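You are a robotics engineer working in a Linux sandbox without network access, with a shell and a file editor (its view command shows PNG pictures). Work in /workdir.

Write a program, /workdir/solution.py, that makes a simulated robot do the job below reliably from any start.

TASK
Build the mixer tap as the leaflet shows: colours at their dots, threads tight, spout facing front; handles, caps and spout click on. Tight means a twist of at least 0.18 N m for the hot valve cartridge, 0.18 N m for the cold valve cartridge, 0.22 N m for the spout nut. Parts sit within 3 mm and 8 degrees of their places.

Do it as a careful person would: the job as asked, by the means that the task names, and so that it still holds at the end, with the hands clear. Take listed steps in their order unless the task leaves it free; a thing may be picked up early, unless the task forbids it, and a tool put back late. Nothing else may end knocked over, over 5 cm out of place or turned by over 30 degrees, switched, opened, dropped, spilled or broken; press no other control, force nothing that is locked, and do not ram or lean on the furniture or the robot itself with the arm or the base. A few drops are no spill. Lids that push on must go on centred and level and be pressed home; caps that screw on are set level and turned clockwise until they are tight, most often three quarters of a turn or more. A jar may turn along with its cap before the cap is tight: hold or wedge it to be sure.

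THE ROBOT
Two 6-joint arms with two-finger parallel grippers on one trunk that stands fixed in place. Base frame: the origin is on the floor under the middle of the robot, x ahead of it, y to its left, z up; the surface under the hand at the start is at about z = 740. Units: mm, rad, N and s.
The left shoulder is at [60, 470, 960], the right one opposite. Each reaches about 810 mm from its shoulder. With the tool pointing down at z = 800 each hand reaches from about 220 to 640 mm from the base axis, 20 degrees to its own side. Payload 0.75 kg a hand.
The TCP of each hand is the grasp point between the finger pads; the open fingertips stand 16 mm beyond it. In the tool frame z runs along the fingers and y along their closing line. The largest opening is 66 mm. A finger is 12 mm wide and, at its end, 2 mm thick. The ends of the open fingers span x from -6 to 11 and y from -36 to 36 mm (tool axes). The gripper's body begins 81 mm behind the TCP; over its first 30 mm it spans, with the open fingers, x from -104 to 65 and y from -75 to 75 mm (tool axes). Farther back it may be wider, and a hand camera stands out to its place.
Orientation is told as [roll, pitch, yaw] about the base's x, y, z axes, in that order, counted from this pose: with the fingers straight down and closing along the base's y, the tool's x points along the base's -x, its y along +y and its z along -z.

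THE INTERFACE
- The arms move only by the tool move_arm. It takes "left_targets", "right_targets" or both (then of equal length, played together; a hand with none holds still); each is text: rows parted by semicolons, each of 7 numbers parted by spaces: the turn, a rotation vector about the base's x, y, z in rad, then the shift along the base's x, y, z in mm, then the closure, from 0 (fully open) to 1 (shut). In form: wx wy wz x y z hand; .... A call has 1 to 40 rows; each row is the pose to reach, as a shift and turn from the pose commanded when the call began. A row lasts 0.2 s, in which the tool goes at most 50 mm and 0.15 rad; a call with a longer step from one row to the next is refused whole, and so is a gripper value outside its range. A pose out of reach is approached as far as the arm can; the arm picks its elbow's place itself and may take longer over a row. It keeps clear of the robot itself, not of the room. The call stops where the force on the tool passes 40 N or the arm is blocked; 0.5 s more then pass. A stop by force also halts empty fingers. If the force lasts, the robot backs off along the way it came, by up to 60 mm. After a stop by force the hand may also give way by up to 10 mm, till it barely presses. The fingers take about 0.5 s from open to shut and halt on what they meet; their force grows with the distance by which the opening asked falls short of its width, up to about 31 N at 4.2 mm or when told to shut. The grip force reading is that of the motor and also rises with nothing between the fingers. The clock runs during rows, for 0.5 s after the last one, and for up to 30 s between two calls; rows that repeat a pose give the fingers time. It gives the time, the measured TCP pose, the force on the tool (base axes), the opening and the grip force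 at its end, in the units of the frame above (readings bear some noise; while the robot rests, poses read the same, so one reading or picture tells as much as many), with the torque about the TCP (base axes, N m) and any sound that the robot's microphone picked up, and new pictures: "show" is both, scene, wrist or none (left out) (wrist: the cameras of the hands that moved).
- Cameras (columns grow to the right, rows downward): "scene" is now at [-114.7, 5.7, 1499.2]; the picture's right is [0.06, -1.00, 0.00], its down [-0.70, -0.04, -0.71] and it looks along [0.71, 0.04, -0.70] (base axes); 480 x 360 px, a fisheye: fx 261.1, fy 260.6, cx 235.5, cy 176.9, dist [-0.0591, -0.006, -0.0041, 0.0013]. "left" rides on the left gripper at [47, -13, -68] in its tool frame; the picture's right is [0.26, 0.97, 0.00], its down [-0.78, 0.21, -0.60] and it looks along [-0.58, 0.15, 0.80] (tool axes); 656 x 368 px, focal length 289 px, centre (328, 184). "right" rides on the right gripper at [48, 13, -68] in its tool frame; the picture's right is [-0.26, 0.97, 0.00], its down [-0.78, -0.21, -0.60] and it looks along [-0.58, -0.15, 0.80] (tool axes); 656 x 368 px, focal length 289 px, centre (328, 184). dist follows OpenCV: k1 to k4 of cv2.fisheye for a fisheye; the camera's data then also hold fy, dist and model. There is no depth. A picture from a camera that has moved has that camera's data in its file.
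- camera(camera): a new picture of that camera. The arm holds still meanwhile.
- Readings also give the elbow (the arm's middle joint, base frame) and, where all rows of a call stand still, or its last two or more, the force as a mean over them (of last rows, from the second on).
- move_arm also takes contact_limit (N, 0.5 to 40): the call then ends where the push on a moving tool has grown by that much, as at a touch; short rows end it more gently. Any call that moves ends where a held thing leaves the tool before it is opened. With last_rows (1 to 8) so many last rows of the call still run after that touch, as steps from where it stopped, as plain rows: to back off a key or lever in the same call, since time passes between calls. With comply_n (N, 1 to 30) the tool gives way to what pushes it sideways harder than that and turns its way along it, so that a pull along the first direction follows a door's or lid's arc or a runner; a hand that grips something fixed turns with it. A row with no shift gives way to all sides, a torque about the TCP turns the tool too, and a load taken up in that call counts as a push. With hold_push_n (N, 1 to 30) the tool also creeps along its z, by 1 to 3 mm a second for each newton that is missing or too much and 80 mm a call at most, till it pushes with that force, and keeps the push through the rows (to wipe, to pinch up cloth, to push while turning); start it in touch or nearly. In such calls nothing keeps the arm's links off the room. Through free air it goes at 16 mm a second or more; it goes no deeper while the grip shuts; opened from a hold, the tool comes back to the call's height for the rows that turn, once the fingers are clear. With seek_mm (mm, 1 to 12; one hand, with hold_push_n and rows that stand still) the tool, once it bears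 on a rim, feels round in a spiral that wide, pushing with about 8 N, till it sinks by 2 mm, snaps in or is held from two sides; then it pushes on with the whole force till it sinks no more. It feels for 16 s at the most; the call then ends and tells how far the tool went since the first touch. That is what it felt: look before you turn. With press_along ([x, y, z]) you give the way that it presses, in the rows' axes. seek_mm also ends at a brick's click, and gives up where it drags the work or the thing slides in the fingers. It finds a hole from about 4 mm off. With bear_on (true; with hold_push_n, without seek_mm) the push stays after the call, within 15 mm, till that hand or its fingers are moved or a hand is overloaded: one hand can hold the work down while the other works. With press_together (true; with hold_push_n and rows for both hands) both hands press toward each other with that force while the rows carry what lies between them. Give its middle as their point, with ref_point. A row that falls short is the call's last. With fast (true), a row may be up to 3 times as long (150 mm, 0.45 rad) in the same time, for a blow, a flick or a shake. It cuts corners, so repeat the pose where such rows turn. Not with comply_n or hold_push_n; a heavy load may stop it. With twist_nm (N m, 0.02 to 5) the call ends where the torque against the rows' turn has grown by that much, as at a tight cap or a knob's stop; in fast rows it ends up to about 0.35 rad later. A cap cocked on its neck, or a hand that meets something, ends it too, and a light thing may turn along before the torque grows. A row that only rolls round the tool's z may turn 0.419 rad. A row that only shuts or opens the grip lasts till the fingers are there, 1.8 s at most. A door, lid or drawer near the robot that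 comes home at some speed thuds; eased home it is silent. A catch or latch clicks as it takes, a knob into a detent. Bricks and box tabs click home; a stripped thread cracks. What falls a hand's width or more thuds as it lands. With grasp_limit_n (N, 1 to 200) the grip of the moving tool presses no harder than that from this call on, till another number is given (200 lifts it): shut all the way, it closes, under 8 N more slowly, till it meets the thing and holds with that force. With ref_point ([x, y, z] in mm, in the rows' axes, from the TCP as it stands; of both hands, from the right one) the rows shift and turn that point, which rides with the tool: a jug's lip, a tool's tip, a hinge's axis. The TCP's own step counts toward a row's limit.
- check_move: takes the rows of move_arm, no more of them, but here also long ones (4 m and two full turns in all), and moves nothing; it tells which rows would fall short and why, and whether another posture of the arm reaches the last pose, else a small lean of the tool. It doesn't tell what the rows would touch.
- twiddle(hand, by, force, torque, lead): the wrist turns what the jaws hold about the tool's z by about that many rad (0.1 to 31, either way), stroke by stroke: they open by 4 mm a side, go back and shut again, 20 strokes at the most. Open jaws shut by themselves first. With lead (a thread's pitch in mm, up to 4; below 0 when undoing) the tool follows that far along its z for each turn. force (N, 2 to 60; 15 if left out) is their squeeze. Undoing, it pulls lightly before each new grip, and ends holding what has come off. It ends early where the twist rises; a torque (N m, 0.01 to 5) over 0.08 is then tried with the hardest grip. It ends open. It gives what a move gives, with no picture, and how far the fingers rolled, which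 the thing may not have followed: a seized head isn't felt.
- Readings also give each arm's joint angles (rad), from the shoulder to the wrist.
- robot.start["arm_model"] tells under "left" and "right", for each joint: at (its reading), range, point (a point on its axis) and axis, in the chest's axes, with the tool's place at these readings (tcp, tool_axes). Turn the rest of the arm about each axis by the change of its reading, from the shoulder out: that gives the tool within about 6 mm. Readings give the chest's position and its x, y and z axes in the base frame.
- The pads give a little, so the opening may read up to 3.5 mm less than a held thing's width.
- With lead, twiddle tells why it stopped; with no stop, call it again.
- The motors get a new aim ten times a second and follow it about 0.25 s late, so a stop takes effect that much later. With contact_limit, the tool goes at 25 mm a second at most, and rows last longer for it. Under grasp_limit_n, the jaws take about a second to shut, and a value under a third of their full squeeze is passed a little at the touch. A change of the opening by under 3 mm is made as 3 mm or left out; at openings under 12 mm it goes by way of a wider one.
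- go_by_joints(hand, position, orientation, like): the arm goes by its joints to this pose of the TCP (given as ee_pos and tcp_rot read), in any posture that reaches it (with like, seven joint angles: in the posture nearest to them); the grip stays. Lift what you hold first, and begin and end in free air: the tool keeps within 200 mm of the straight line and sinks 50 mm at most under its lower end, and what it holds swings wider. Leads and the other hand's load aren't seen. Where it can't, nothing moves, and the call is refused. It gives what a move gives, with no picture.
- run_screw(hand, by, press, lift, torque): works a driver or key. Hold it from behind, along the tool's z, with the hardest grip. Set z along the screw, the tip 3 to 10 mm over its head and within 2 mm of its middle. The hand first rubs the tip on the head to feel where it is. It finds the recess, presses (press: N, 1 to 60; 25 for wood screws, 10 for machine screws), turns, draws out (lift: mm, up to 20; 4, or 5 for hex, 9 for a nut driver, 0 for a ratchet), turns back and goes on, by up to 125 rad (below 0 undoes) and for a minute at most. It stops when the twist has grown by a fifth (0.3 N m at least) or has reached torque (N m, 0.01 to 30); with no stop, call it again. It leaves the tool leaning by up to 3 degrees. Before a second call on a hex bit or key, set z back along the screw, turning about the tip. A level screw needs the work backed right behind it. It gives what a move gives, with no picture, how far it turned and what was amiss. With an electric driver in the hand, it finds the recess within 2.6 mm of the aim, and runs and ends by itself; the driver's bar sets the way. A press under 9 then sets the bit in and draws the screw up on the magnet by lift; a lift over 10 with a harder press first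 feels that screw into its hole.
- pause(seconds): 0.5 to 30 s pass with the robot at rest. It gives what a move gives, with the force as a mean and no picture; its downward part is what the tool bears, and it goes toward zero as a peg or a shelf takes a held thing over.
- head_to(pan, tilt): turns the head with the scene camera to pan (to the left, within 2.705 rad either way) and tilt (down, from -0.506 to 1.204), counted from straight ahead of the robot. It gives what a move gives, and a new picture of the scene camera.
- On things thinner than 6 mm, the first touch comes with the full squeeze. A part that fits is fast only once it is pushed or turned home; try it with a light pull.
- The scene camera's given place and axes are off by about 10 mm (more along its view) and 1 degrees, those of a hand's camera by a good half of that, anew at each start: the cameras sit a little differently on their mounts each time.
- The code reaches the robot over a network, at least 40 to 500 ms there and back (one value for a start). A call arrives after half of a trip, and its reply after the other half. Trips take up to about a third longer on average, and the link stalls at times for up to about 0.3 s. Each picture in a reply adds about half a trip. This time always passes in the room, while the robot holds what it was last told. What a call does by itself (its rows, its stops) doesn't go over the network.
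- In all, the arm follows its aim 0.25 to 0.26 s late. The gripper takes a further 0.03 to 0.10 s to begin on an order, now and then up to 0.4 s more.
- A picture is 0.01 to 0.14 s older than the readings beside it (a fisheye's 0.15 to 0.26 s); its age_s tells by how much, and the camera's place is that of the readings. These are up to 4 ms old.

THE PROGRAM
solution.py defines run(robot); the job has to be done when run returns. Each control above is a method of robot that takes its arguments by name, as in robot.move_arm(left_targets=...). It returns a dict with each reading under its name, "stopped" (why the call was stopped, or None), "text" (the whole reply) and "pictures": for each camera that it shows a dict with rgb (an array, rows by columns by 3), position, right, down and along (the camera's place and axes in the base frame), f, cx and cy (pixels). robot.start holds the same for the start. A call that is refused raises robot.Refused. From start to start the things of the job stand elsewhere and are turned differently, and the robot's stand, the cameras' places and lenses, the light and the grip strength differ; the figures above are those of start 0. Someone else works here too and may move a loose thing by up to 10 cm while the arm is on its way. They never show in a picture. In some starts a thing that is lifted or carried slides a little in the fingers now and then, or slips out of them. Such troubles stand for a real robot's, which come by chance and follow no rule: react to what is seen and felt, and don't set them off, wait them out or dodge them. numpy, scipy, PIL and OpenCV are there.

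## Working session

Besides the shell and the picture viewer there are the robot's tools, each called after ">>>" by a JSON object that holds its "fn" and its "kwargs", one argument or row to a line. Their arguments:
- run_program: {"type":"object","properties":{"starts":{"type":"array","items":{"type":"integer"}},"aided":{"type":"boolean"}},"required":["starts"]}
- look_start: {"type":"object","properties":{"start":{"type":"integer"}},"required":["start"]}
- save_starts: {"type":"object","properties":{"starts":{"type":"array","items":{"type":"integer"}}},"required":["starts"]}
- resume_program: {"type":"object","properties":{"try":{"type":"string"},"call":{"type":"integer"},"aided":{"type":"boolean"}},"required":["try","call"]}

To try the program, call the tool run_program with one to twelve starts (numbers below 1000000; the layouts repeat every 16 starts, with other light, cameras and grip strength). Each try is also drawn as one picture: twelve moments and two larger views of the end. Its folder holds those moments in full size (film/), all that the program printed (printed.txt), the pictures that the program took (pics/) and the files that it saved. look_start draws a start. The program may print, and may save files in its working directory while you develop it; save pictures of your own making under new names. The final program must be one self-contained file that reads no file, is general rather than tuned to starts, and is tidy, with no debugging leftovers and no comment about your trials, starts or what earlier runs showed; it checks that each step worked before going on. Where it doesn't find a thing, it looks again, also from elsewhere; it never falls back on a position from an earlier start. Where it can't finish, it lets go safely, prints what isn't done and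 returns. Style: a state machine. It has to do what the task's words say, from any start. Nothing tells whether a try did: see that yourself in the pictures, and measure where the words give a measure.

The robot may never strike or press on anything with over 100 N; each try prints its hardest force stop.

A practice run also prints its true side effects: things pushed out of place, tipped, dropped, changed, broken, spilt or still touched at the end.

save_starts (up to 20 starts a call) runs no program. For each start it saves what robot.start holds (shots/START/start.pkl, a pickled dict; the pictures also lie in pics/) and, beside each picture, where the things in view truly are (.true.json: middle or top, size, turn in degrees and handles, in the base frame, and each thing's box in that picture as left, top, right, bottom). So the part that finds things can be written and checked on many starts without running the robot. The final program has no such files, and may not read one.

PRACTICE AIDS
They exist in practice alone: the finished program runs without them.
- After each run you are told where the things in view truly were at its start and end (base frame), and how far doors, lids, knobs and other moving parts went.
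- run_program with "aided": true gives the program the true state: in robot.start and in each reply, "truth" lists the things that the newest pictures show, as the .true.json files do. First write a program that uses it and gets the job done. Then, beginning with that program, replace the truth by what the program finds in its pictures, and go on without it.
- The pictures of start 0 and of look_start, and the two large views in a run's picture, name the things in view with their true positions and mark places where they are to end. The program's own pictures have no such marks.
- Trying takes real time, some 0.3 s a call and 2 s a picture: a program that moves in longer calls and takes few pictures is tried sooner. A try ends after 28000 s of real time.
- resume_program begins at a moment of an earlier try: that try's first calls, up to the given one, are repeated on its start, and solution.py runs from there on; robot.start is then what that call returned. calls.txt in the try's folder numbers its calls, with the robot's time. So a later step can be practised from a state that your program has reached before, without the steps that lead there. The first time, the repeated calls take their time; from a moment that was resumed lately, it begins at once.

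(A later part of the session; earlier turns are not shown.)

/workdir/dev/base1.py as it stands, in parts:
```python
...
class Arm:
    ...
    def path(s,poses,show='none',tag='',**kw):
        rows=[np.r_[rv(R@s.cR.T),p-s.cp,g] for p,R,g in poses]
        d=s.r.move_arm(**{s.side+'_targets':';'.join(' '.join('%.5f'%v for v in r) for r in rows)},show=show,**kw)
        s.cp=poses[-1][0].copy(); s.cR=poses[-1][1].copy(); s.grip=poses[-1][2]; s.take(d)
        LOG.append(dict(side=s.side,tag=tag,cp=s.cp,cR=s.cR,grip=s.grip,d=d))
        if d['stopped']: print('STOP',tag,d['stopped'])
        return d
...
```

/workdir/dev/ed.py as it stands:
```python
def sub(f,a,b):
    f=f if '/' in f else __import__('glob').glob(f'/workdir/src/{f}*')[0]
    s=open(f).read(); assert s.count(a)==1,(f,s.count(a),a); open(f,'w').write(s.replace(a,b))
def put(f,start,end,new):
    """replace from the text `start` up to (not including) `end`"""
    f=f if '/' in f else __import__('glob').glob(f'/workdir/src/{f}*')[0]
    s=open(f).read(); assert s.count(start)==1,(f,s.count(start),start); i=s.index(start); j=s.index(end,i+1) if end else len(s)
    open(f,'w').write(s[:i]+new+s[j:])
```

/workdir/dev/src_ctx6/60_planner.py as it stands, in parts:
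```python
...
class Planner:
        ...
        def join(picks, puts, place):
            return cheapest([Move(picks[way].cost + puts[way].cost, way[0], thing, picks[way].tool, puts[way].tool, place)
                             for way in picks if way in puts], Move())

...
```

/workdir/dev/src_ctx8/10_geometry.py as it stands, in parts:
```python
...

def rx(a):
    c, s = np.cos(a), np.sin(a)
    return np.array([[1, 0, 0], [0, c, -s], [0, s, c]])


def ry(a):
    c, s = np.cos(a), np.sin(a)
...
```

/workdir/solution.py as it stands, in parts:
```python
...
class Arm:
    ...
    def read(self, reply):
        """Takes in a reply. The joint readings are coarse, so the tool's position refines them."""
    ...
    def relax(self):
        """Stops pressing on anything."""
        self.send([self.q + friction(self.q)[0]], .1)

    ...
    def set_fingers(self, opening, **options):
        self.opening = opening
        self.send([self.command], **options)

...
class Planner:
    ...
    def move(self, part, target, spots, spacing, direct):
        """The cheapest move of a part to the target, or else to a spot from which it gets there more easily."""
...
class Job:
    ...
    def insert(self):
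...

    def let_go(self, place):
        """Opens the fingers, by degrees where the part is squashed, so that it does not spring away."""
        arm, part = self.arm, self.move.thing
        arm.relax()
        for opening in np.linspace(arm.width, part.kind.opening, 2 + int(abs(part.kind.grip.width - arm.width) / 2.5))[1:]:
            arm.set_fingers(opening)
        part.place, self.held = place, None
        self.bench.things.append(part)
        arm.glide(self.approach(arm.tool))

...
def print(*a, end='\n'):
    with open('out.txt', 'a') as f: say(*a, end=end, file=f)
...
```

```bash
cd /workdir; cat src/20_vision.py
```

```text
# ---------------------------------------------------------------- fitting outlines to pictures

TABLE_RGB = np.array([110.0, 128.0, 105.0])

# For each kind of surface, a mix of red, green and blue in which it outshines its surroundings.
LOOKS = {
    'dark': (-.33, -.34, -.33), 'light': (.4, 0, .4), 'white': (.1, .3, .4), 'grey': (-.1, -.3, -.4),
    'steel': (1.1, -1.4, .9), 'deck': (1.0, -1.1, .8), 'brass': (.6, .1, -.75), 'wood': (1.0, -.6, -.4),
    'red': (.8, -.6, -.1), 'blue': (-.5, -.3, .9), 'not red': (-.8, .6, .1), 'not blue': (.5, .3, -.9),
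    'hole': (-.5, 0, -.5), 'chrome': (1.1, -1.4, .9), 'dot': (.4, 0, .4),
}
EITHER_WAY = ('chrome', 'dot')
UNLIKE_BRASS = ('dark', 'light', 'white')
TINT = np.array([.8, -1.4, .6])

# A convex piece of a model. Later pieces hide earlier ones, and one of no weight only hides.
# The edges of a piece that is in doubt may run from light to dark either way.
Shape = namedtuple('Shape', 'points look weight doubt', defaults=(1.0, False))
Outline = namedtuple('Outline', 'points pixels normals looks weights doubts')
Match = namedtuple('Match', 'twist information share count')


class View:
    """A pinhole camera's picture, with its colours balanced."""

    def __init__(self, rgb, focal, centre):
        self.rgb, self.focal, self.centre = np.float32(rgb), focal, np.array(centre)
        self.height, self.width = self.rgb.shape[:2]
        self.hidden = np.zeros((self.height, self.width), bool)
        self.smooth = cv2.GaussianBlur(self.rgb, (0, 0), .7)

    def project(self, points):
        return points[..., :2] / np.maximum(points[..., 2:], 1.0) * self.focal + self.centre

    def shows(self, point):
        column, row = self.project(point).astype(int)
        return 0 < column < self.width and 0 < row < self.height and not self.hidden[row, column]

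    def ray(self, pixel):
        direction = np.r_[(pixel - self.centre) / self.focal, 1.0]
        return direction / norm(direction)

    def on_level(self, pixels, camera, z):
        """Where the rays through these pixels meet a level plane."""
        eye = inv(camera)
        rays = np.insert((pixels - self.centre) / self.focal, 2, 1, axis=-1) @ eye[:3, :3].T
        return eye[:3, 3] + rays * (z - eye[2, 3]) / np.minimum(rays[..., 2:], -1e-3)

    def hull(self, points):
        """The indices and pixels of the corners of a convex piece's silhouette."""
        ahead = np.flatnonzero(points[:, 2] > 8)
        if len(ahead) < 3:
            return [], []
        pixels = self.project(points[ahead])
        corners = cv2.convexHull(pixels.astype(np.float32), returnPoints=False).ravel()
        return ahead[corners], pixels[corners]

    def cover(self, shapes, frame, margin=0):
        mask = np.zeros((self.height, self.width), np.uint8)
        for shape in shapes:
            corners, pixels = self.hull(apply(frame, shape.points))
            if len(corners) > 2:
                paint(mask, pixels, 1)
        return morph(mask, cv2.MORPH_DILATE, 2 * margin + 1)


def camera_of(picture):
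    """Takes the base frame to the axes of the camera that took the picture."""
    axes = Rotation.from_matrix(np.c_[picture['right'], picture['down'], picture['along']]).as_matrix()
    return inv(pose(picture['position'], axes))


def plan_view(picture, scale=3.0):
    """The head camera's fisheye picture redrawn as by a camera that looks straight down, and that camera."""
    grid = np.dstack([*np.mgrid[930:150:-scale, 700:-700:-scale]])
    seen = apply(camera_of(picture), np.dstack([grid, np.full(grid.shape[:2], TABLE)]))
    off_axis = norm(seen[..., :2], axis=-1, keepdims=True) + 1e-9
    angle = np.arctan2(off_axis, seen[..., 2:])
    angle *= np.polyval([*picture['dist'][::-1], 1], angle ** 2)
    pixels = seen[..., :2] / off_axis * angle * [picture['f'], picture['fy']] + [picture['cx'], picture['cy']] - .5
    rgb, (x, y, z) = sample(picture['rgb'], pixels), picture['position']
    middle = (np.abs(grid - [500, 0]) < [200, 400]).all(2)
    view = View(rgb * table_gain(rgb[middle]), (z - TABLE) / scale, (grid[0, 0] - [x, y])[::-1] / scale)
    return view, inv(pose([x, y, z], np.array([[0, -1, 0], [-1, 0, 0], [0, 0, -1]])))


def hues(rgb):
    """Masks of the colours that things have, in a picture whose table has its usual colour."""
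    red, green, blue = cv2.GaussianBlur(rgb, (0, 0), 1.0).transpose(2, 0, 1) + 4
    light = (red + green + blue) / TABLE_RGB.sum()
    masks = {'red': (red > 1.65 * green) & (blue > .6 * green), 'blue': (blue > 1.25 * green) & (blue > 1.5 * red)}
    masks['wood'] = (red > 1.12 * green) & (blue < .8 * green) & ~masks['red']
    masks['pale'] = (red + blue > 1.84 * green) & (light > .55) & ~(masks['red'] | masks['blue'] | masks['wood'])
    masks['dark'] = (light < .42) & ~(masks['red'] | masks['blue'])
    masks['green'] = (green > 1.08 * red) & (green > 1.1 * blue) & (light > .5)
    return masks


def blobs(mask, least):
    """The connected patches of a mask with at least so many pixels, the largest first."""
    _, labels, stats, _ = cv2.connectedComponentsWithStats(mask.astype(np.uint8))
    areas = stats[:, cv2.CC_STAT_AREA]
    return [labels == label for label in np.argsort(-areas) if label and areas[label] >= least]


def pixels_of(mask):
    return np.argwhere(mask)[:, ::-1]


def morph(mask, operation, size):
    disc = cv2.getStructuringElement(cv2.MORPH_ELLIPSE, (size, size))
    return cv2.morphologyEx(mask.astype(np.uint8), operation, disc) > 0


def paint(image, pixels, value):
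    cv2.fillConvexPoly(image, np.round(pixels * 8).astype(np.int32), value, cv2.LINE_8, 3)


def sample(image, pixels):
    rows = pixels.reshape(len(pixels), -1, 2).astype(np.float32)
    values = cv2.remap(image, rows, None, cv2.INTER_LINEAR, borderMode=cv2.BORDER_REPLICATE)
    return values.reshape(pixels.shape[:-1] + image.shape[2:])


def table_gain(pixels):
    """The gains that give the table its usual colour, from pixels that mostly show it."""
    return TABLE_RGB / np.median(pixels.reshape(-1, 3), 0).clip(10)


def outline(view, shapes, frame, hidden):
    """Points along the visible edges of the shapes; frame takes them to the camera's axes."""
    labels = np.full((view.height, view.width), 255, np.uint8)
    found = []
    for label, shape in enumerate(shapes):
        seen = apply(frame, shape.points)
        corners, pixels = view.hull(seen)
        if len(corners) < 3:
            continue
        paint(labels, pixels, label)
        if not shape.weight:
            continue
        sides = np.roll(pixels, -1, 0) - pixels
        lengths = norm(sides, axis=1) + 1e-9
        ends = np.r_[0, np.cumsum(lengths)]
        gap = min(4.0, ends[-1] / 12)
        stations = np.arange(gap / 2, ends[-1], gap)
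        side = np.searchsorted(ends, stations, 'right') - 1
        part = (stations - ends[side]) / lengths[side]
        spots = pixels[side] + sides[side] * part[:, None]
        inside = ((spots > 4) & (spots < [view.width - 5, view.height - 5])).all(1)
        side, part = side[inside], part[inside, None]
        first, second = corners[side], np.roll(corners, -1)[side]
        part = part * seen[first, 2:] / (part * seen[first, 2:] + (1 - part) * seen[second, 2:])
        found.append((np.full(len(side), label), shape.points[first] * (1 - part) + shape.points[second] * part,
                      spots[inside], sides[side, ::-1] * [1, -1] / lengths[side, None]))
    if not found:
        return None
    label, points, pixels, normals = (np.concatenate(column) for column in zip(*found))

    def beside(image, distance):
        column, row = np.round(pixels + distance * normals).astype(int).T
        return image[row, column]

    looks = np.array([shape.look for shape in shapes] + [''] * (256 - len(shapes)))
    inner, outer = beside(labels, -1.5), beside(labels, 2)
    keep = (inner <= label) | (inner == 255) | (looks[inner] == looks[label])
    keep &= ((outer < label) | (outer == 255)) & (looks[outer] != looks[label]) & ~beside(hidden, 0)
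    if not keep.any():
        return None
    weights, doubts = np.array([(shape.weight, shape.doubt) for shape in shapes])[label[keep]].T
    return Outline(points[keep], pixels[keep], normals[keep], looks[label[keep]], weights, doubts > 0)


def find_edges(view, edge, reach):
    """How far along its normal each outline point finds an edge, and how sharp that is."""
    offsets = np.arange(-reach - 1.5, reach + 1.6, .5)
    across = np.array([-1.0, 0, 1])[:, None] * (edge.normals[:, ::-1] * [-1, 1])[:, None, None]
    pixels = edge.pixels[:, None, None] + offsets[:, None, None] * edge.normals[:, None, None] + across
    profiles = sample(view.smooth, pixels).mean(2)
    change, offsets = (profiles[:, :-4] - profiles[:, 4:]) / 2, offsets[2:-2]
    fall = np.einsum('nok,nk->no', change, np.array([LOOKS[look] for look in edge.looks]))
    either = edge.doubts | np.isin(edge.looks, EITHER_WAY)
    fall[either] = np.hypot(change[either].mean(2), change[either] @ TINT)
    red, _, blue = sample(view.smooth, pixels[:, 2:-2, 1] - 2.5 * edge.normals[:, None]).transpose(2, 0, 1)
    fall[np.isin(edge.looks, UNLIKE_BRASS)[:, None] & (blue < .6 * red - 10)] = 0
    peaks = np.zeros_like(fall)
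    peaks[:, 1:-1] = fall[:, 1:-1] * ((fall[:, 1:-1] >= fall[:, :-2]) & (fall[:, 1:-1] > fall[:, 2:]))
    appeal = np.minimum(peaks, 12 + peaks / 4) * np.exp(-.5 * (offsets / (reach + .5)) ** 2)
    rows, best = np.arange(len(fall)), appeal.argmax(1).clip(1, len(offsets) - 2)
    before, top, after = fall[rows, best - 1], fall[rows, best], fall[rows, best + 1]
    fine = ((before - after) / np.minimum(before - 2 * top + after, -1e-6)).clip(-2, 2)
    return offsets[best] + fine / 4, peaks[rows, best]


def fit(view, shapes, frame, pivot, covariance, reaches=(6, 4, 3, 2, 2), twist=np.zeros(6)):
    """The twist about the pivot that lays the shapes' edges on those in the picture."""
    prior = inv(covariance)
    for reach in reaches:
        edge = outline(view, shapes, frame @ displacement(twist, pivot), view.hidden)
        if edge is None:
            return Match(twist, prior, 0.0, 0)
        offsets, sharpness = find_edges(view, edge, reach)
        targets = edge.pixels + offsets[:, None] * edge.normals
        trust = edge.weights * np.clip((sharpness - 2) / 5, 0, 1)
        for slack in .4, .32, .25:
            points = apply(displacement(twist, pivot), edge.points)
            seen = apply(frame, points)
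            misses = ((targets - view.project(seen)) * edge.normals).sum(1)
            outward = -(edge.normals * seen[:, :2]).sum(1) / seen[:, 2]
            pull = (np.c_[edge.normals, outward] * view.focal / seen[:, 2:]) @ frame[:3, :3]
            jacobian = np.c_[np.cross(points - pivot - twist[3:], pull), pull]
            weighted = jacobian.T * trust / (1 + (misses / (slack * reach)) ** 2) ** 2 / .8 ** 2
            information = weighted @ jacobian + prior
            step = np.linalg.solve(information, weighted @ misses - prior @ twist)
            twist = np.r_[turn_of(turn_by(step[:3]) @ turn_by(twist[:3])), twist[3:] + step[3:]]
    good = (np.abs(misses) < 1.2) & (sharpness > 3)
    return Match(twist, information, np.average(good, weights=edge.weights), edge.weights[good].sum())


def uncertainty(match, frame, pivot, size):
    """The covariance of a thing's match. One picture tells little of its distance, or of a small thing's tilt."""
    ray = pivot - inv(frame)[:3, 3]
    ray = np.r_[0, 0, 0, ray / norm(ray)]
    return inv(match.information) + np.outer(ray, ray) + spread(min(1.5, 50 / size), .1)


def guesses(view, shapes, frame, pivot, reach, turns):
    """Twists that slide, turn and scale the outline onto the picture's edges, the best first."""
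    edge = outline(view, shapes, frame, np.zeros_like(view.hidden))
    if edge is None:
        return []
    edge = Outline(*(column[::1 + len(column) // 220] for column in edge))
    middle = apply(frame, pivot)
    steps = np.arange(-(reach // 2) * 2, reach + 1, 2)
    fields = {}
    for look in set(edge.looks):
        channel = cv2.GaussianBlur(view.rgb @ np.float32(LOOKS[look]), (0, 0), 1.6)
        field = np.dstack([cv2.Sobel(channel, -1, 1, 0), cv2.Sobel(channel, -1, 0, 1)]) / -8
        field[view.hidden] = field[[0, -1]] = field[:, [0, -1]] = 0
        fields[look] = field / (norm(field, axis=2, keepdims=True) + 3)
    trials = []
    for turn in turns:
        spin = rz(turn)[:2, :2]
        normals = edge.normals @ spin.T
        for scale in .95, 1.0, 1.05:
            pixels = view.project(middle) + scale * (edge.pixels - view.project(middle)) @ spin.T
            columns = (np.round(pixels[:, :1]).astype(int) + steps).clip(0, view.width - 1)
            rows = (np.round(pixels[:, 1:]).astype(int) + steps).clip(0, view.height - 1)
            score = 0
            for look, field in fields.items():
                chosen = edge.looks == look
                near = field[rows[chosen, :, None], columns[chosen, None, :]]
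                agreement = np.maximum(np.einsum('nrck,nk->nrc', near, normals[chosen]), 0)
                score = score + np.tensordot(edge.weights[chosen], agreement ** 3, 1)
            row, column = np.unravel_index(score.argmax(), score.shape)
            trials.append((score.max(), turn, scale, steps[column], steps[row]))
    twists, taken = [], []
    for _, turn, scale, *slide in sorted(trials, reverse=True):
        if all(norm(np.subtract(slide, other)) > 5 for other in taken):
            taken.append(slide)
            shift = view.ray(view.project(middle) + slide) * norm(middle) / scale - middle
            twists.append(np.r_[middle / norm(middle) * turn @ frame[:3, :3], shift @ frame[:3, :3]])
    return twists


def locate(view, shapes, frame, pivot, covariance, reach=0, turns=(0,), spins=(), enough=.85):
    """Like fit, but unless enough of the outline matches, it also searches that many pixels around and tries some spins."""
    def merit(match):
        return match.count * match.share * np.exp(-match.twist @ np.linalg.solve(covariance, match.twist) / 60)

    matches = [fit(view, shapes, frame, pivot, covariance)]
    if reach and (matches[0].share < enough or matches[0].count < 25):
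        matches += [fit(view, shapes, frame, pivot, covariance, twist=guess)
                    for guess in guesses(view, shapes, frame, pivot, reach, turns)[:2]]
        matches += [fit(view, shapes, frame, pivot, covariance, (14, 10, 8, 6, 4, 3, 2, 2), spin)
                    for spin in [np.zeros(6), *spins]]
    best = max(matches, key=merit)
    if best.share > enough:
        return best
    return max([best, *(fit(view, shapes, frame, pivot, covariance, twist=best.twist + spin) for spin in spins)], key=merit)
```

```bash
cd /workdir; cat dev/ed.py; cat dev/build.sh; cat dev/sum.sh; cat dev/main.py; wc -l dev/debug.py; df -h /workdir | tail -1; ls runs | wc -l
```

```text
def sub(f,a,b):
    f=f if '/' in f else __import__('glob').glob(f'/workdir/src/{f}*')[0]
    s=open(f).read(); assert s.count(a)==1,(f,s.count(a),a); open(f,'w').write(s.replace(a,b))
def put(f,start,end,new):
    """replace from the text `start` up to (not including) `end`"""
    f=f if '/' in f else __import__('glob').glob(f'/workdir/src/{f}*')[0]
    s=open(f).read(); assert s.count(start)==1,(f,s.count(start),start); i=s.index(start); j=s.index(end,i+1) if end else len(s)
    open(f,'w').write(s[:i]+new+s[j:])
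#!/bin/bash
# usage: build.sh extra files...
cd /workdir; cat src/[0-9]*.py "$@" > solution.py; python3 -m py_compile solution.py && wc -l solution.py
#!/bin/bash
# sum.sh run : setbacks per start
for d in /workdir/runs/$1_*; do echo "== $(basename $d) $(grep -a '^left' $d/printed.txt | cut -c1-90)"; awk '{ if (match($0,/\[[0-9]+\]/) && RSTART<4) n=substr($0,RSTART+1,RLENGTH-2)+0; if ($0 ~ /t=[0-9]+ /) step=$4" "$5; if ($0 ~ /^[A-Z_]+: |^The |thud|crack|ALIGN|Traceback|Error/) print "  " n " (" step ") " $0 }' $d/out.txt | sed 's/; the commanded.*//; s/  */ /g' | cut -c1-${W:-140} | awk '{k=$0; sub(/^ *[0-9]+ /,"",k); if (k==p) {c++} else {if (c) print "   x" c+1; c=0; print}; p=k} END {if (c) print "   x" c+1}' | head -${N:-14}; done
def hl(T):
    z = T[:3, 2]; h = bearing(np.cross(T[:3, 1], UP)); return f'h{h / DEG:.0f} l{np.arcsin(z @ [np.cos(h), np.sin(h), 0]) / DEG:.0f}'
def clock(): return next((e['d']['clock'] for e in LOG[::-1] if 'clock' in e['d']), 0)
T0 = time.time(); CAP = [2400]; JOB = [None]; STOP = [None]; VERB = [0]
def wrap_state(name):
    f = getattr(Job, name)
    def g(self):
        JOB[0] = self
        if 'rescue' not in self.__dict__ and name in ('choose', 'fetch', 'carry', 'insert', 'screw', 'inspect', 'recover', 'survey'):
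            for a in self.arms: a.reply = {k: v for k, v in a.reply.items() if k != 'pictures'}
            if not os.path.exists(f'state{SPY[0].n:04d}.pkl'): save_state((self, name))
        if name != 'finish' and time.time() - T0 > CAP[0]: say('REAL TIME CAP'); return State.END
        if STOP[0] and STOP[0](self, name): return State.FINISH if name != 'finish' else f(self)
        print(f'[{SPY[0].n}] t={clock():.0f} {name.upper()}', self.steps[0].name if self.steps else '')
        t = time.process_time(); r = f(self)
        if name == 'choose' and self.move and self.move.arm:
            m = self.move; print(f'    plan {m.arm.side} {m.cost:.1f} at {m.thing.middle.round()} pick {hl(m.pick)} put {hl(m.put)} to {m.target[:3, 3].round()} cpu {time.process_time() - t:.1f}')
        if name == 'inspect' and SPY[0].truth: print('    truth', [(t['name'], t['centre'], t['tilt'], t['yaw']) for t in SPY[0].truth if self.move.thing.name.split()[-1] in t['name']])
        return r
    setattr(Job, name, g)
_measure = Job.measure
def measure(self, part):
    e = _measure(self, part); print('    measured', part.name, e if e is None else (np.round(e[:3] / DEG, 1), np.round(e[3:], 1))); return e
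Job.measure = measure
for _s in State:
    if _s != State.END: wrap_state(_s.name.lower())
def wrap_arm(name):
    f = getattr(Arm, name)
    def g(self, *a, **k):
        r = f(self, *a, **k); job = JOB[0]; txt = ''
        if name == 'press': txt = str(self.snapped)
        if name in ('come', 'sink', 'settle'): txt = f'miss {self.miss(a[0], a[1]).round(1)} a{norm(turn_of(self.tool @ inv(a[0]))) / DEG:.1f}'
        if name == 'bear': txt = f'F{a[2]}'
        if job.held and job.move.fits: P = inv(job.seat(0)) @ self.tool @ job.held.place; txt = (txt if name in ('bear', 'press') else '') + f' foot {P[:3, 3].round(1)} tilt {np.arccos(P[2, 2]) / DEG:.1f}'
        if sys._getframe(1).f_code.co_name == 'screw' and not VERB[0]:
            if name == 'come': print(f'\n  [{SPY[0].n}] stroke z{self.miss(a[0], a[1])[2]:.1f}', end=' ')
            if name == 'bear': m = self.miss(a[0][-1], a[1]); print(f'{self.twist * 100:.0f}' + (f'(xy{norm(m[:2]):.1f})' if norm(m[:2]) > 1.5 else '') + (f'(z{m[2]:.1f})' if abs(m[2]) > 1.2 else ''), end=' ')
        elif name == 'close': print(f'  [{SPY[0].n}] close w', self.width)
        elif name != 'settle' or sys._getframe(1).f_code.co_name != 'come':
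            print(f'  [{SPY[0].n}] {name}', txt, *(('lag', np.round((self.command - self.q) * 1e3).astype(int).tolist(), 'F', self.force.round().astype(int).tolist(), 'w', self.width) if VERB[0] else ()))
        return r
    setattr(Arm, name, g)
for _n in 'come', 'settle', 'sink', 'press', 'bear', 'close': wrap_arm(_n)
def main(r):
    if RESUME:
        job, state = load_state(*RESUME); job.robot = r; r.n = RESUME[1]
        for a in job.arms: a.robot = r
        state = State[state.upper()]
    else: job, state = Job(r), State.BEGIN
    try: job.run(state)
    finally: say('left', [s.name for s in job.steps], 'clock', round(clock()))
80 dev/debug.py
/dev/vda        252G  9.1G   73G  12% /
142
```

```bash
cd /workdir; python3 - <<'E'
import sys; sys.path.insert(0,'dev')
from ed import *
put('70','    def let_go(self, place):','        part.place, self.held = place, None','''    def let_go(self, place):
        arm, part = self.arm, self.move.thing
        arm.relax()
        arm.set_fingers(part.kind.opening)
''')
E
cat > dev/final.py <<'E'
import glob, ast, re
parts=[open(f).read().strip('\n') for f in sorted(glob.glob('/workdir/src/[0-9]*.py'))]
s='\n\n\n'.join(parts)+'\n'
open('/workdir/solution.py','w').write(s)
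t=ast.parse(s)
names=set()
for n in ast.walk(t):
    if isinstance(n,(ast.FunctionDef,ast.ClassDef)): names.add(n.name)
    if isinstance(n,ast.Name) and isinstance(n.ctx,ast.Store): names.add(n.id)
    if isinstance(n,ast.Attribute) and isinstance(n.ctx,ast.Store): names.add(n.attr)
    if isinstance(n,ast.alias): names.add(n.asname or n.name)
print('used once:',[n for n in sorted(names) if len(re.findall(r'\b'+re.escape(n)+r'\b',s))<2])
print(len(s.splitlines()),'lines; longest',max(map(len,s.splitlines())), 'over 120:',sum(len(l)>120 for l in s.splitlines()))
E
python3 dev/final.py; python3 -c "import solution"; rm -rf dev/src_ctx9; cp -r src dev/src_ctx9
```

```text
used once: ['begin', 'carry', 'choose', 'fetch', 'finish', 'inspect', 'lay_down', 'nudge', 'recover', 'rx', 'survey']
1845 lines; longest 128 over 120: 21
```

```bash
cd /workdir; grep -l "rx(" dev/*.py | head -20; python3 - <<'E'
import sys; sys.path.insert(0,'dev')
from ed import *
sub('10','''def rx(a):
    c, s = np.cos(a), np.sin(a)
    return np.array([[1, 0, 0], [0, c, -s], [0, s, c]])


''','')
E
cat >> dev/debug.py <<'E'
def rx(a):
    c, s = np.cos(a), np.sin(a)
    return np.array([[1, 0, 0], [0, c, -s], [0, s, c]])
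E
python3 dev/final.py; python3 -c "import solution"; cp src/* dev/src_ctx9/ 2>/dev/null; sed -n 1,40p dev/debug.py
```

```text
dev/kin.py
dev/t13.py
used once: ['begin', 'carry', 'choose', 'fetch', 'finish', 'inspect', 'lay_down', 'nudge', 'recover', 'survey']
1840 lines; longest 128 over 120: 21
# ---- dev layer
import pickle, os, time, sys, base64, zlib
np.set_printoptions(precision=2, suppress=True, linewidth=200)
LOG = []; KEEP = True
say = print; OUT = []
def print(*a, end='\n'):
    with open('out.txt', 'a') as f: say(*a, end=end, file=f)
SHOTS = []; FITS = []
class Spy:
    def __init__(s, robot, n=0):
        s.__dict__.update(r=robot, start=robot.start, n=n, truth={}, Refused=robot.Refused)
    def __getattr__(s, name):
        if name.startswith('__'): raise AttributeError(name)
        def call(**kw):
            d = getattr(s.r, name)(**kw); s.n += 1
            LOG.append(dict(n=s.n, name=name, kw=kw, d={**d, 'text': d['text'][:300] if name != 'camera' else '', 'pictures': {c: {**p, 'rgb': cv2.imencode('.png', p['rgb'])[1] if KEEP else None} for c, p in (d.get('pictures') or {}).items()}}))
            for l in d['text'].split('\n'):
                if l and not l.startswith(('left_', 'right_', 'chest', 'head pan', 'truth', 'clock', 'picture', 'taken', 'left joints', 'right joints', 'stops so far')): print(f'  [{s.n}] ~~', l[:300])
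            if d.get('truth'): s.truth = d['truth']
            return d
        return call
    def __reduce__(s): return (int, (s.n,))
def overlay(view, shapes, frame, label, scale=2):
    im = cv2.resize((255 * (view.rgb.clip(0, 255) / 255) ** .8).astype(np.uint8), None, fx=scale, fy=scale, interpolation=cv2.INTER_CUBIC)
    e = outline(view, shapes, frame, view.hidden) if shapes else None
    if e is not None:
        off, g = find_edges(view, e, 2)
        for p, o, gg in zip(e.pixels, off, g):
            cv2.circle(im, tuple(np.round(((p + .5) * scale - .5) * 8).astype(int).tolist()), 8, (0, 255, 0) if abs(o) < 1.2 and gg > 3 else (255, 0, 255), -1, cv2.LINE_AA, 3)
    im = np.ascontiguousarray(im[::-1, ::-1]); cv2.putText(im, label, (4, 20), 0, .7, (255, 255, 0), 2)
    return im
SPY = [None]
def snap(view, shapes, frame, label):
    n = SPY[0].n if SPY[0] else 0; k = sum(s == n for s in SHOTS); SHOTS.append(n)
    cv2.imwrite(f'o{n:04d}_{k}.jpg', overlay(view, shapes, frame, f'{n} {label}')[..., ::-1], [1, 88])
_locate = locate
QUIET = [0]
def locate(view, shapes, frame, pivot, covariance, *a, **k):
    m = _locate(view, shapes, frame, pivot, covariance, *a, **k)
    if QUIET[0]: return m
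```

>>> {"fn": "run_program", "kwargs": {
  "starts": [56,57,58,59,60,61,62,63,64,65,66,67]
}}

```text
start 56: the program ran to its end; ended at 1567 s after 814 calls; force stops 0; side effects: none; picture: runs/054_start56/film.png
truly, at the start (base frame, mm): valve seal middle [584.0, 195.0, 743.0], turned -36.0 degrees; chrome shroud middle [242.0, 140.0, 759.0], turned 46.0 degrees; valve seal middle [430.0, -160.0, 743.0], turned 127.0 degrees; chrome shroud middle [298.0, -33.0, 759.0], turned -75.0 degrees; spout nut middle [558.0, 5.0, 750.0], turned -59.0 degrees; swan neck spout middle [489.0, -210.0, 835.0], turned -90.0 degrees; hot valve cartridge middle [323.0, 76.0, 753.0], turned 7.0 degrees; cold valve cartridge middle [579.0, 116.0, 753.0], turned -58.0 degrees; hot cross handle middle [391.0, 322.0, 755.0], turned 90.0 degrees; cold cross handle middle [443.0, -322.0, 755.0], turned 47.0 degrees; cold index cap middle [356.0, 234.0, 746.0], turned 159.0 degrees; leaflet middle [729.0, 127.0, 873.0], turned -89.0 degrees
truly, at the end (base frame, mm): chrome shroud middle [441.0, 24.0, 801.0], turned 176.0 degrees; chrome shroud middle [441.0, 176.0, 801.0], turned -55.0 degrees; spout nut middle [440.0, 100.0, 798.0], turned 13.0 degrees; swan neck spout middle [401.0, 99.0, 865.0], turned -89.0 degrees; hot cross handle middle [440.0, 176.0, 841.0], turned 90.0 degrees; cold cross handle middle [440.0, 24.0, 841.0], turned 0.0 degrees; cold index cap middle [440.0, 24.0, 856.0], turned 98.0 degrees
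FETCH: the red cartridge is not where it was

start 57: the program ran to its end; ended at 1632 s after 848 calls; force stops 0; side effects: none; picture: runs/054_start57/film.png
truly, at the start (base frame, mm): chrome shroud middle [626.0, -31.0, 759.0], turned -50.0 degrees; valve seal middle [635.0, 113.0, 743.0], turned 175.0 degrees; chrome shroud middle [499.0, -105.0, 759.0], turned -11.0 degrees; spout nut middle [572.0, 158.0, 750.0], turned -62.0 degrees; swan neck spout middle [539.0, -210.0, 835.0], turned -90.0 degrees; hot valve cartridge middle [392.0, 56.0, 753.0], turned -130.0 degrees; cold valve cartridge middle [537.0, 473.0, 753.0], turned -122.0 degrees; hot cross handle middle [411.0, 365.0, 755.0], turned 150.0 degrees; cold cross handle middle [369.0, -135.0, 755.0], turned 55.0 degrees; hot index cap middle [333.0, 341.0, 746.0], turned -170.0 degrees
truly, at the end (base frame, mm): chrome shroud middle [490.0, 25.0, 801.0], turned -70.0 degrees; chrome shroud middle [490.0, 176.0, 801.0], turned 59.0 degrees; spout nut middle [490.0, 100.0, 798.0], turned -71.0 degrees; swan neck spout middle [451.0, 99.0, 865.0], turned -89.0 degrees; hot cross handle middle [490.0, 176.0, 841.0], turned 90.0 degrees; cold cross handle middle [490.0, 24.0, 841.0], turned -89.0 degrees; cold index cap middle [490.0, 24.0, 856.0], turned -133.0 degrees

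start 58: the program ran to its end; ended at 1767 s after 839 calls; force stops 1, the hardest at 40 N; side effects: none; picture: runs/054_start58/film.png
truly, at the start (base frame, mm): valve seal middle [620.0, 137.0, 743.0], turned -10.0 degrees; chrome shroud middle [605.0, 361.0, 759.0], turned 114.0 degrees; valve seal middle [527.0, 192.0, 743.0], turned 78.0 degrees; chrome shroud middle [514.0, -117.0, 759.0], turned -17.0 degrees; nylon gland ring middle [588.0, -25.0, 743.0], turned 145.0 degrees; spout nut middle [412.0, -265.0, 750.0], turned -78.0 degrees; swan neck spout middle [489.0, -210.0, 835.0], turned -90.0 degrees; hot valve cartridge middle [589.0, 84.0, 753.0], turned 106.0 degrees; cold valve cartridge middle [563.0, 489.0, 753.0], turned -47.0 degrees; hot cross handle middle [296.0, 258.0, 755.0], turned -56.0 degrees; cold cross handle middle [290.0, -123.0, 755.0], turned 117.0 degrees; cold index cap middle [303.0, 147.0, 746.0], turned -46.0 degrees
truly, at the end (base frame, mm): chrome shroud middle [441.0, 177.0, 801.0], turned 85.0 degrees; chrome shroud middle [440.0, 25.0, 801.0], turned 63.0 degrees; spout nut middle [440.0, 100.0, 798.0], turned -172.0 degrees; swan neck spout middle [401.0, 99.0, 865.0], turned -89.0 degrees; hot cross handle middle [440.0, 176.0, 841.0], turned -90.0 degrees; cold cross handle middle [440.0, 24.0, 841.0], turned -89.0 degrees; cold index cap middle [440.0, 24.0, 856.0], turned 155.0 degrees
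INSERT: the gland ring does not go in
INSERT: the shroud does not go in
INSERT: the right arm was stopped: stopped in row 3 (right hand): the force on the tool passed its limit at 40 N (the readings are from after the stop); the commanded pose is now the measured one

start 59: the program ran to its end; ended at 1742 s after 938 calls; force stops 0; side effects: none; picture: runs/054_start59/film.png
truly, at the start (base frame, mm): valve seal middle [418.0, 287.0, 743.0], turned -85.0 degrees; chrome shroud middle [289.0, 288.0, 759.0], turned 179.0 degrees; valve seal middle [621.0, 132.0, 743.0], turned 121.0 degrees; chrome shroud middle [484.0, -155.0, 759.0], turned -178.0 degrees; nylon gland ring middle [412.0, -154.0, 743.0], turned 154.0 degrees; spout nut middle [379.0, -7.0, 750.0], turned -56.0 degrees; swan neck spout middle [539.0, -260.0, 835.0], turned -90.0 degrees; hot valve cartridge middle [355.0, 169.0, 753.0], turned -87.0 degrees; cold valve cartridge middle [471.0, 453.0, 754.0], turned -43.0 degrees; hot cross handle middle [613.0, 244.0, 755.0], turned 75.0 degrees; cold cross handle middle [311.0, -103.0, 755.0], turned 58.0 degrees; hot index cap middle [384.0, 76.0, 746.0], turned -176.0 degrees
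truly, at the end (base frame, mm): chrome shroud middle [490.0, 126.0, 801.0], turned 79.0 degrees; chrome shroud middle [490.0, -25.0, 801.0], turned -128.0 degrees; spout nut middle [490.0, 50.0, 798.0], turned -74.0 degrees; swan neck spout middle [451.0, 50.0, 865.0], turned -90.0 degrees; hot cross handle middle [490.0, 126.0, 841.0], turned 89.0 degrees; cold cross handle middle [490.0, -26.0, 841.0], turned -90.0 degrees; hot index cap middle [490.0, 126.0, 856.0], turned 173.0 degrees; cold index cap middle [490.0, -26.0, 856.0], turned -148.0 degrees
INSERT: the red cartridge does not go in
INSERT: the spout does not go in
INSERT: the spout does not go in
INSERT: the spout does not go in

start 60: the program ran to its end; ended at 1922 s after 971 calls; force stops 0; side effects: none; picture: runs/054_start60/film.png
truly, at the start (base frame, mm): chrome shroud middle [300.0, 157.0, 759.0], turned -144.0 degrees; chrome shroud middle [337.0, -252.0, 759.0], turned 60.0 degrees; nylon gland ring middle [631.0, 63.0, 743.0], turned -85.0 degrees; spout nut middle [644.0, -70.0, 750.0], turned -36.0 degrees; swan neck spout middle [539.0, -260.0, 835.0], turned -90.0 degrees; hot valve cartridge middle [409.0, 181.0, 753.0], turned 144.0 degrees; cold valve cartridge middle [645.0, 319.0, 753.0], turned 150.0 degrees; hot cross handle middle [392.0, 361.0, 755.0], turned 72.0 degrees; cold cross handle middle [356.0, -62.0, 755.0], turned -60.0 degrees; hot index cap middle [672.0, 260.0, 746.0], turned -119.0 degrees; cold index cap middle [421.0, 71.0, 746.0], turned -4.0 degrees
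truly, at the end (base frame, mm): chrome shroud middle [490.0, 126.0, 801.0], turned -73.0 degrees; chrome shroud middle [490.0, -26.0, 801.0], turned -120.0 degrees; spout nut middle [490.0, 50.0, 798.0], turned -56.0 degrees; swan neck spout middle [451.0, 49.0, 865.0], turned -88.0 degrees; hot cross handle middle [490.0, 126.0, 841.0], turned -90.0 degrees; cold cross handle middle [490.0, -26.0, 841.0], turned 1.0 degrees; cold index cap middle [490.0, -26.0, 856.0], turned -54.0 degrees

start 61: the program ran to its end; ended at 2137 s after 1084 calls; force stops 0; side effects: none; picture: runs/054_start61/film.png
truly, at the start (base frame, mm): valve seal middle [505.0, -177.0, 743.0], turned -157.0 degrees; chrome shroud middle [365.0, 97.0, 759.0], turned -44.0 degrees; valve seal middle [305.0, -213.0, 743.0], turned 99.0 degrees; chrome shroud middle [474.0, -281.0, 759.0], turned 16.0 degrees; nylon gland ring middle [648.0, 129.0, 743.0], turned 132.0 degrees; spout nut middle [663.0, -112.0, 750.0], turned -142.0 degrees; swan neck spout middle [589.0, -310.0, 835.0], turned -90.0 degrees; hot valve cartridge middle [472.0, 368.0, 753.0], turned -177.0 degrees; cold valve cartridge middle [427.0, 195.0, 753.0], turned 94.0 degrees; hot cross handle middle [598.0, 405.0, 755.0], turned -8.0 degrees; cold cross handle middle [355.0, -95.0, 755.0], turned 118.0 degrees; hot index cap middle [517.0, 240.0, 746.0], turned -15.0 degrees; cold index cap middle [681.0, -242.0, 746.0], turned 48.0 degrees
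truly, at the end (base frame, mm): chrome shroud middle [540.0, 76.0, 801.0], turned 26.0 degrees; chrome shroud middle [540.0, -77.0, 801.0], turned 116.0 degrees; nylon gland ring middle [540.0, 0.0, 801.0], turned 110.0 degrees; spout nut middle [540.0, 0.0, 798.0], turned 163.0 degrees; swan neck spout middle [501.0, -1.0, 865.0], turned -89.0 degrees; hot cross handle middle [540.0, 76.0, 841.0], turned 0.0 degrees; cold cross handle middle [540.0, -76.0, 841.0], turned -180.0 degrees; hot index cap middle [540.0, 76.0, 856.0], turned 25.0 degrees; cold index cap middle [540.0, -76.0, 856.0], turned 86.0 degrees
INSERT: the blue cartridge does not go in
INSERT: the right hand did not get to its place

start 62: the program ran to its end; ended at 1591 s after 876 calls; force stops 0; side effects: none; picture: runs/054_start62/film.png
truly, at the start (base frame, mm): valve seal middle [400.0, 0.0, 743.0], turned 89.0 degrees; chrome shroud middle [610.0, -65.0, 759.0], turned -65.0 degrees; valve seal middle [570.0, -323.0, 743.0], turned 57.0 degrees; chrome shroud middle [579.0, -237.0, 759.0], turned -39.0 degrees; nylon gland ring middle [488.0, 150.0, 743.0], turned 107.0 degrees; spout nut middle [307.0, -151.0, 750.0], turned -124.0 degrees; swan neck spout middle [539.0, -460.0, 835.0], turned -90.0 degrees; hot valve cartridge middle [294.0, 51.0, 753.0], turned 46.0 degrees; cold valve cartridge middle [586.0, 15.0, 753.0], turned 168.0 degrees; hot cross handle middle [356.0, 258.0, 755.0], turned -152.0 degrees; cold cross handle middle [283.0, -244.0, 755.0], turned -36.0 degrees; hot index cap middle [366.0, -182.0, 746.0], turned 108.0 degrees; cold index cap middle [472.0, -392.0, 746.0], turned 178.0 degrees
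truly, at the end (base frame, mm): chrome shroud middle [491.0, -225.0, 801.0], turned -54.0 degrees; chrome shroud middle [490.0, -74.0, 801.0], turned -38.0 degrees; spout nut middle [490.0, -150.0, 798.0], turned -168.0 degrees; swan neck spout middle [451.0, -151.0, 865.0], turned -89.0 degrees; hot cross handle middle [490.0, -74.0, 841.0], turned -180.0 degrees; cold cross handle middle [490.0, -226.0, 841.0], turned 0.0 degrees
INSERT: the shroud does not go in

start 63: the program ran to its end; ended at 2111 s after 1014 calls; force stops 0; side effects: none; picture: runs/054_start63/film.png
truly, at the start (base frame, mm): valve seal middle [378.0, 36.0, 743.0], turned 108.0 degrees; chrome shroud middle [298.0, 95.0, 759.0], turned 149.0 degrees; valve seal middle [301.0, -34.0, 743.0], turned 15.0 degrees; chrome shroud middle [391.0, -33.0, 759.0], turned -132.0 degrees; nylon gland ring middle [570.0, -210.0, 743.0], turned 58.0 degrees; spout nut middle [585.0, -118.0, 750.0], turned -178.0 degrees; swan neck spout middle [539.0, -310.0, 835.0], turned -90.0 degrees; hot valve cartridge middle [307.0, 247.0, 753.0], turned -75.0 degrees; cold valve cartridge middle [574.0, 36.0, 753.0], turned -152.0 degrees; hot cross handle middle [611.0, 196.0, 755.0], turned 134.0 degrees; cold cross handle middle [322.0, -141.0, 755.0], turned 75.0 degrees; hot index cap middle [599.0, 276.0, 746.0], turned -13.0 degrees; cold index cap middle [637.0, -227.0, 746.0], turned -115.0 degrees
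truly, at the end (base frame, mm): chrome shroud middle [490.0, 76.0, 801.0], turned 123.0 degrees; chrome shroud middle [490.0, -75.0, 801.0], turned -141.0 degrees; spout nut middle [490.0, 0.0, 798.0], turned 161.0 degrees; swan neck spout middle [451.0, 0.0, 865.0], turned -89.0 degrees; hot cross handle middle [490.0, 76.0, 841.0], turned 89.0 degrees; cold cross handle middle [490.0, -76.0, 841.0], turned 0.0 degrees; hot index cap middle [490.0, 76.0, 856.0], turned -52.0 degrees; cold index cap middle [490.0, -76.0, 856.0], turned -33.0 degrees
FETCH: the left hand did not get to its place
INSERT: the blue cartridge does not go in
SCREW: the left hand did not get to its place

start 64: the program ran to its end; ended at 1608 s after 892 calls; force stops 2, the hardest at 40 N; side effects: none; picture: runs/054_start64/film.png
truly, at the start (base frame, mm): valve seal middle [314.0, 230.0, 743.0], turned -159.0 degrees; chrome shroud middle [598.0, 248.0, 759.0], turned -87.0 degrees; valve seal middle [335.0, 144.0, 743.0], turned 151.0 degrees; chrome shroud middle [291.0, -142.0, 759.0], turned -52.0 degrees; nylon gland ring middle [474.0, 325.0, 743.0], turned 135.0 degrees; spout nut middle [617.0, -309.0, 750.0], turned -172.0 degrees; swan neck spout middle [539.0, -210.0, 835.0], turned -90.0 degrees; hot valve cartridge middle [645.0, 377.0, 753.0], turned 123.0 degrees; cold valve cartridge middle [414.0, 149.0, 757.0], turned 141.0 degrees; hot cross handle middle [644.0, 101.0, 755.0], turned -165.0 degrees; cold cross handle middle [334.0, -47.0, 755.0], turned 126.0 degrees; cold index cap middle [370.0, 92.0, 746.0], turned -59.0 degrees
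truly, at the end (base frame, mm): chrome shroud middle [491.0, 176.0, 801.0], turned -107.0 degrees; chrome shroud middle [490.0, 24.0, 801.0], turned 31.0 degrees; spout nut middle [490.0, 100.0, 798.0], turned -65.0 degrees; swan neck spout middle [451.0, 99.0, 865.0], turned -89.0 degrees; hot cross handle middle [490.0, 176.0, 841.0], turned -88.0 degrees; cold cross handle middle [490.0, 24.0, 841.0], turned 180.0 degrees; cold index cap middle [490.0, 24.0, 856.0], turned 2.0 degrees
INSERT: the left arm was stopped: stopped in row 3 (left hand): the force on the tool passed its limit at 40 N (the readings are from after the stop); the commanded pose is now the measured one
FETCH: the shroud is not where it was
RELEASE: the left arm was stopped: stopped in row 12 (left hand): the force on the tool passed its limit at 40 N (the readings are from after the stop); the commanded pose is now the measured one

start 65: the program ran to its end; ended at 1854 s after 849 calls; force stops 0; side effects: none; picture: runs/054_start65/film.png
truly, at the start (base frame, mm): valve seal middle [601.0, -165.0, 743.0], turned 35.0 degrees; chrome shroud middle [371.0, -180.0, 759.0], turned 60.0 degrees; valve seal middle [345.0, -57.0, 743.0], turned -18.0 degrees; chrome shroud middle [626.0, -240.0, 759.0], turned -161.0 degrees; spout nut middle [496.0, -343.0, 750.0], turned -104.0 degrees; swan neck spout middle [539.0, -460.0, 835.0], turned -90.0 degrees; hot valve cartridge middle [324.0, 174.0, 753.0], turned 149.0 degrees; cold valve cartridge middle [263.0, 84.0, 753.0], turned -32.0 degrees; hot cross handle middle [435.0, 252.0, 755.0], turned 9.0 degrees; cold cross handle middle [602.0, -363.0, 755.0], turned 38.0 degrees; cold index cap middle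 [669.0, -352.0, 746.0], turned 79.0 degrees
truly, at the end (base frame, mm): chrome shroud middle [491.0, -73.0, 801.0], turned -20.0 degrees; chrome shroud middle [490.0, -225.0, 801.0], turned -111.0 degrees; spout nut middle [490.0, -150.0, 798.0], turned -93.0 degrees; swan neck spout middle [451.0, -151.0, 865.0], turned -89.0 degrees; hot cross handle middle [490.0, -74.0, 841.0], turned 0.0 degrees; cold cross handle middle [490.0, -226.0, 841.0], turned 0.0 degrees; hot index cap middle [490.0, -74.0, 856.0], turned -82.0 degrees
FETCH: the red cartridge is not where it was
FETCH: the left arm was stopped: stopped in row 4 (left hand): the held thing left the tool; the commanded pose is now the measured one

start 66: the program ran to its end; ended at 1795 s after 873 calls; force stops 0; side effects: none; picture: runs/054_start66/film.png
truly, at the start (base frame, mm): valve seal middle [429.0, 345.0, 743.0], turned 142.0 degrees; chrome shroud middle [647.0, 362.0, 759.0], turned -46.0 degrees; valve seal middle [426.0, -137.0, 743.0], turned 47.0 degrees; chrome shroud middle [369.0, -253.0, 759.0], turned 178.0 degrees; nylon gland ring middle [520.0, -179.0, 743.0], turned -3.0 degrees; spout nut middle [698.0, -201.0, 750.0], turned -91.0 degrees; swan neck spout middle [539.0, -260.0, 835.0], turned -90.0 degrees; hot valve cartridge middle [445.0, 434.0, 753.0], turned 127.0 degrees; cold valve cartridge middle [506.0, 208.0, 753.0], turned 150.0 degrees; hot cross handle middle [333.0, 200.0, 755.0], turned -49.0 degrees; cold cross handle middle [283.0, -227.0, 755.0], turned -32.0 degrees; hot index cap middle [590.0, 57.0, 746.0], turned -103.0 degrees; cold index cap middle [599.0, -54.0, 746.0], turned -41.0 degrees
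truly, at the end (base frame, mm): chrome shroud middle [490.0, 125.0, 801.0], turned -85.0 degrees; chrome shroud middle [491.0, -25.0, 801.0], turned -5.0 degrees; nylon gland ring middle [490.0, 50.0, 801.0], turned 58.0 degrees; spout nut middle [490.0, 50.0, 798.0], turned -42.0 degrees; swan neck spout middle [451.0, 49.0, 865.0], turned -89.0 degrees; hot cross handle middle [490.0, 126.0, 841.0], turned 180.0 degrees; cold cross handle middle [490.0, -26.0, 841.0], turned 180.0 degrees; hot index cap middle [490.0, 126.0, 856.0], turned -131.0 degrees; cold index cap middle [490.0, -26.0, 856.0], turned -96.0 degrees

start 67: the program ran to its end; ended at 1681 s after 901 calls; force stops 0; side effects: none; picture: runs/054_start67/film.png
truly, at the start (base frame, mm): valve seal middle [289.0, 185.0, 743.0], turned 174.0 degrees; chrome shroud middle [312.0, 5.0, 759.0], turned -98.0 degrees; valve seal middle [393.0, 41.0, 743.0], turned 17.0 degrees; chrome shroud middle [427.0, -182.0, 759.0], turned -141.0 degrees; nylon gland ring middle [419.0, 288.0, 743.0], turned -18.0 degrees; spout nut middle [367.0, 149.0, 750.0], turned -75.0 degrees; swan neck spout middle [539.0, -260.0, 835.0], turned -90.0 degrees; hot valve cartridge middle [595.0, 383.0, 753.0], turned 85.0 degrees; cold valve cartridge middle [577.0, 21.0, 753.0], turned 3.0 degrees; hot cross handle middle [624.0, 150.0, 755.0], turned -142.0 degrees; cold cross handle middle [287.0, -266.0, 755.0], turned -20.0 degrees; hot index cap middle [627.0, 225.0, 746.0], turned -112.0 degrees; cold index cap middle [527.0, -165.0, 746.0], turned 125.0 degrees
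truly, at the end (base frame, mm): chrome shroud middle [490.0, 126.0, 801.0], turned -83.0 degrees; chrome shroud middle [490.0, -25.0, 801.0], turned 18.0 degrees; nylon gland ring middle [490.0, 50.0, 801.0], turned 173.0 degrees; spout nut middle [490.0, 50.0, 798.0], turned 133.0 degrees; swan neck spout middle [451.0, 49.0, 865.0], turned -88.0 degrees; hot cross handle middle [490.0, 126.0, 841.0], turned 180.0 degrees; cold cross handle middle [490.0, -26.0, 841.0], turned -90.0 degrees; hot index cap middle [490.0, 126.0, 856.0], turned -132.0 degrees; cold index cap middle [490.0, -26.0, 856.0], turned -144.0 degrees
FETCH: the blue handle is not where it was
```

```bash
cd /workdir; ls runs/054_start64 runs/054_start64/film; cat runs/054_start64/printed.txt; ls runs/054_start64/pics | wc -l; ls runs/054_start64/pics | tail -8; head -c 600 runs/054_start64/calls.txt; grep -n -i "stop" runs/054_start64/calls.txt | head
```

```text
runs/054_start64:
calls.txt
film
film.png
pics
printed.txt
solution.py

runs/054_start64/film:
00_0s.png
01_49s.png
02_84s.png
03_164s.png
04_257s.png
05_405s.png
06_574s.png
07_786s.png
08_971s.png
09_1203s.png
10_1340s.png
11_1608s.png
INSERT: the left arm was stopped: stopped in row 3 (left hand): the force on the tool passed its limit at 40 N (the readings are from after the stop); the commanded pose is now the measured one
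FETCH: the shroud is not where it was
RELEASE: the left arm was stopped: stopped in row 12 (left hand): the force on the tool passed its limit at 40 N (the readings are from after the stop); the commanded pose is now the measured one
226
930_right.json
930_right.png
934_right.json
934_right.png
950_right.json
950_right.png
952_right.json
952_right.png
1 3.0 s go_by_joints
2 6.1 s go_by_joints
3 7.5 s head_to
4 13.7 s move_arm
5 13.8 s camera
6 14.0 s camera
7 16.3 s move_arm
8 16.4 s camera
9 16.6 s camera
10 19.9 s move_arm
11 20.0 s camera
12 20.1 s camera
13 20.3 s camera
14 24.9 s move_arm
15 24.9 s camera
16 28.5 s move_arm
17 28.6 s camera
18 35.3 s move_arm
19 43.1 s move_arm
20 43.2 s camera
21 43.4 s camera
22 43.6 s camera
23 46.5 s move_arm
24 46.6 s camera
25 49.5 s move_arm
26 49.6 s camera
27 54.5 s move_arm
28 54.6 s camera
29 62.3 s move_arm
30 63.4 s head_to
31 68.9 s move_arm
32 69.0 s camera
33 73.0 s move_arm
34 73.1 s c
```

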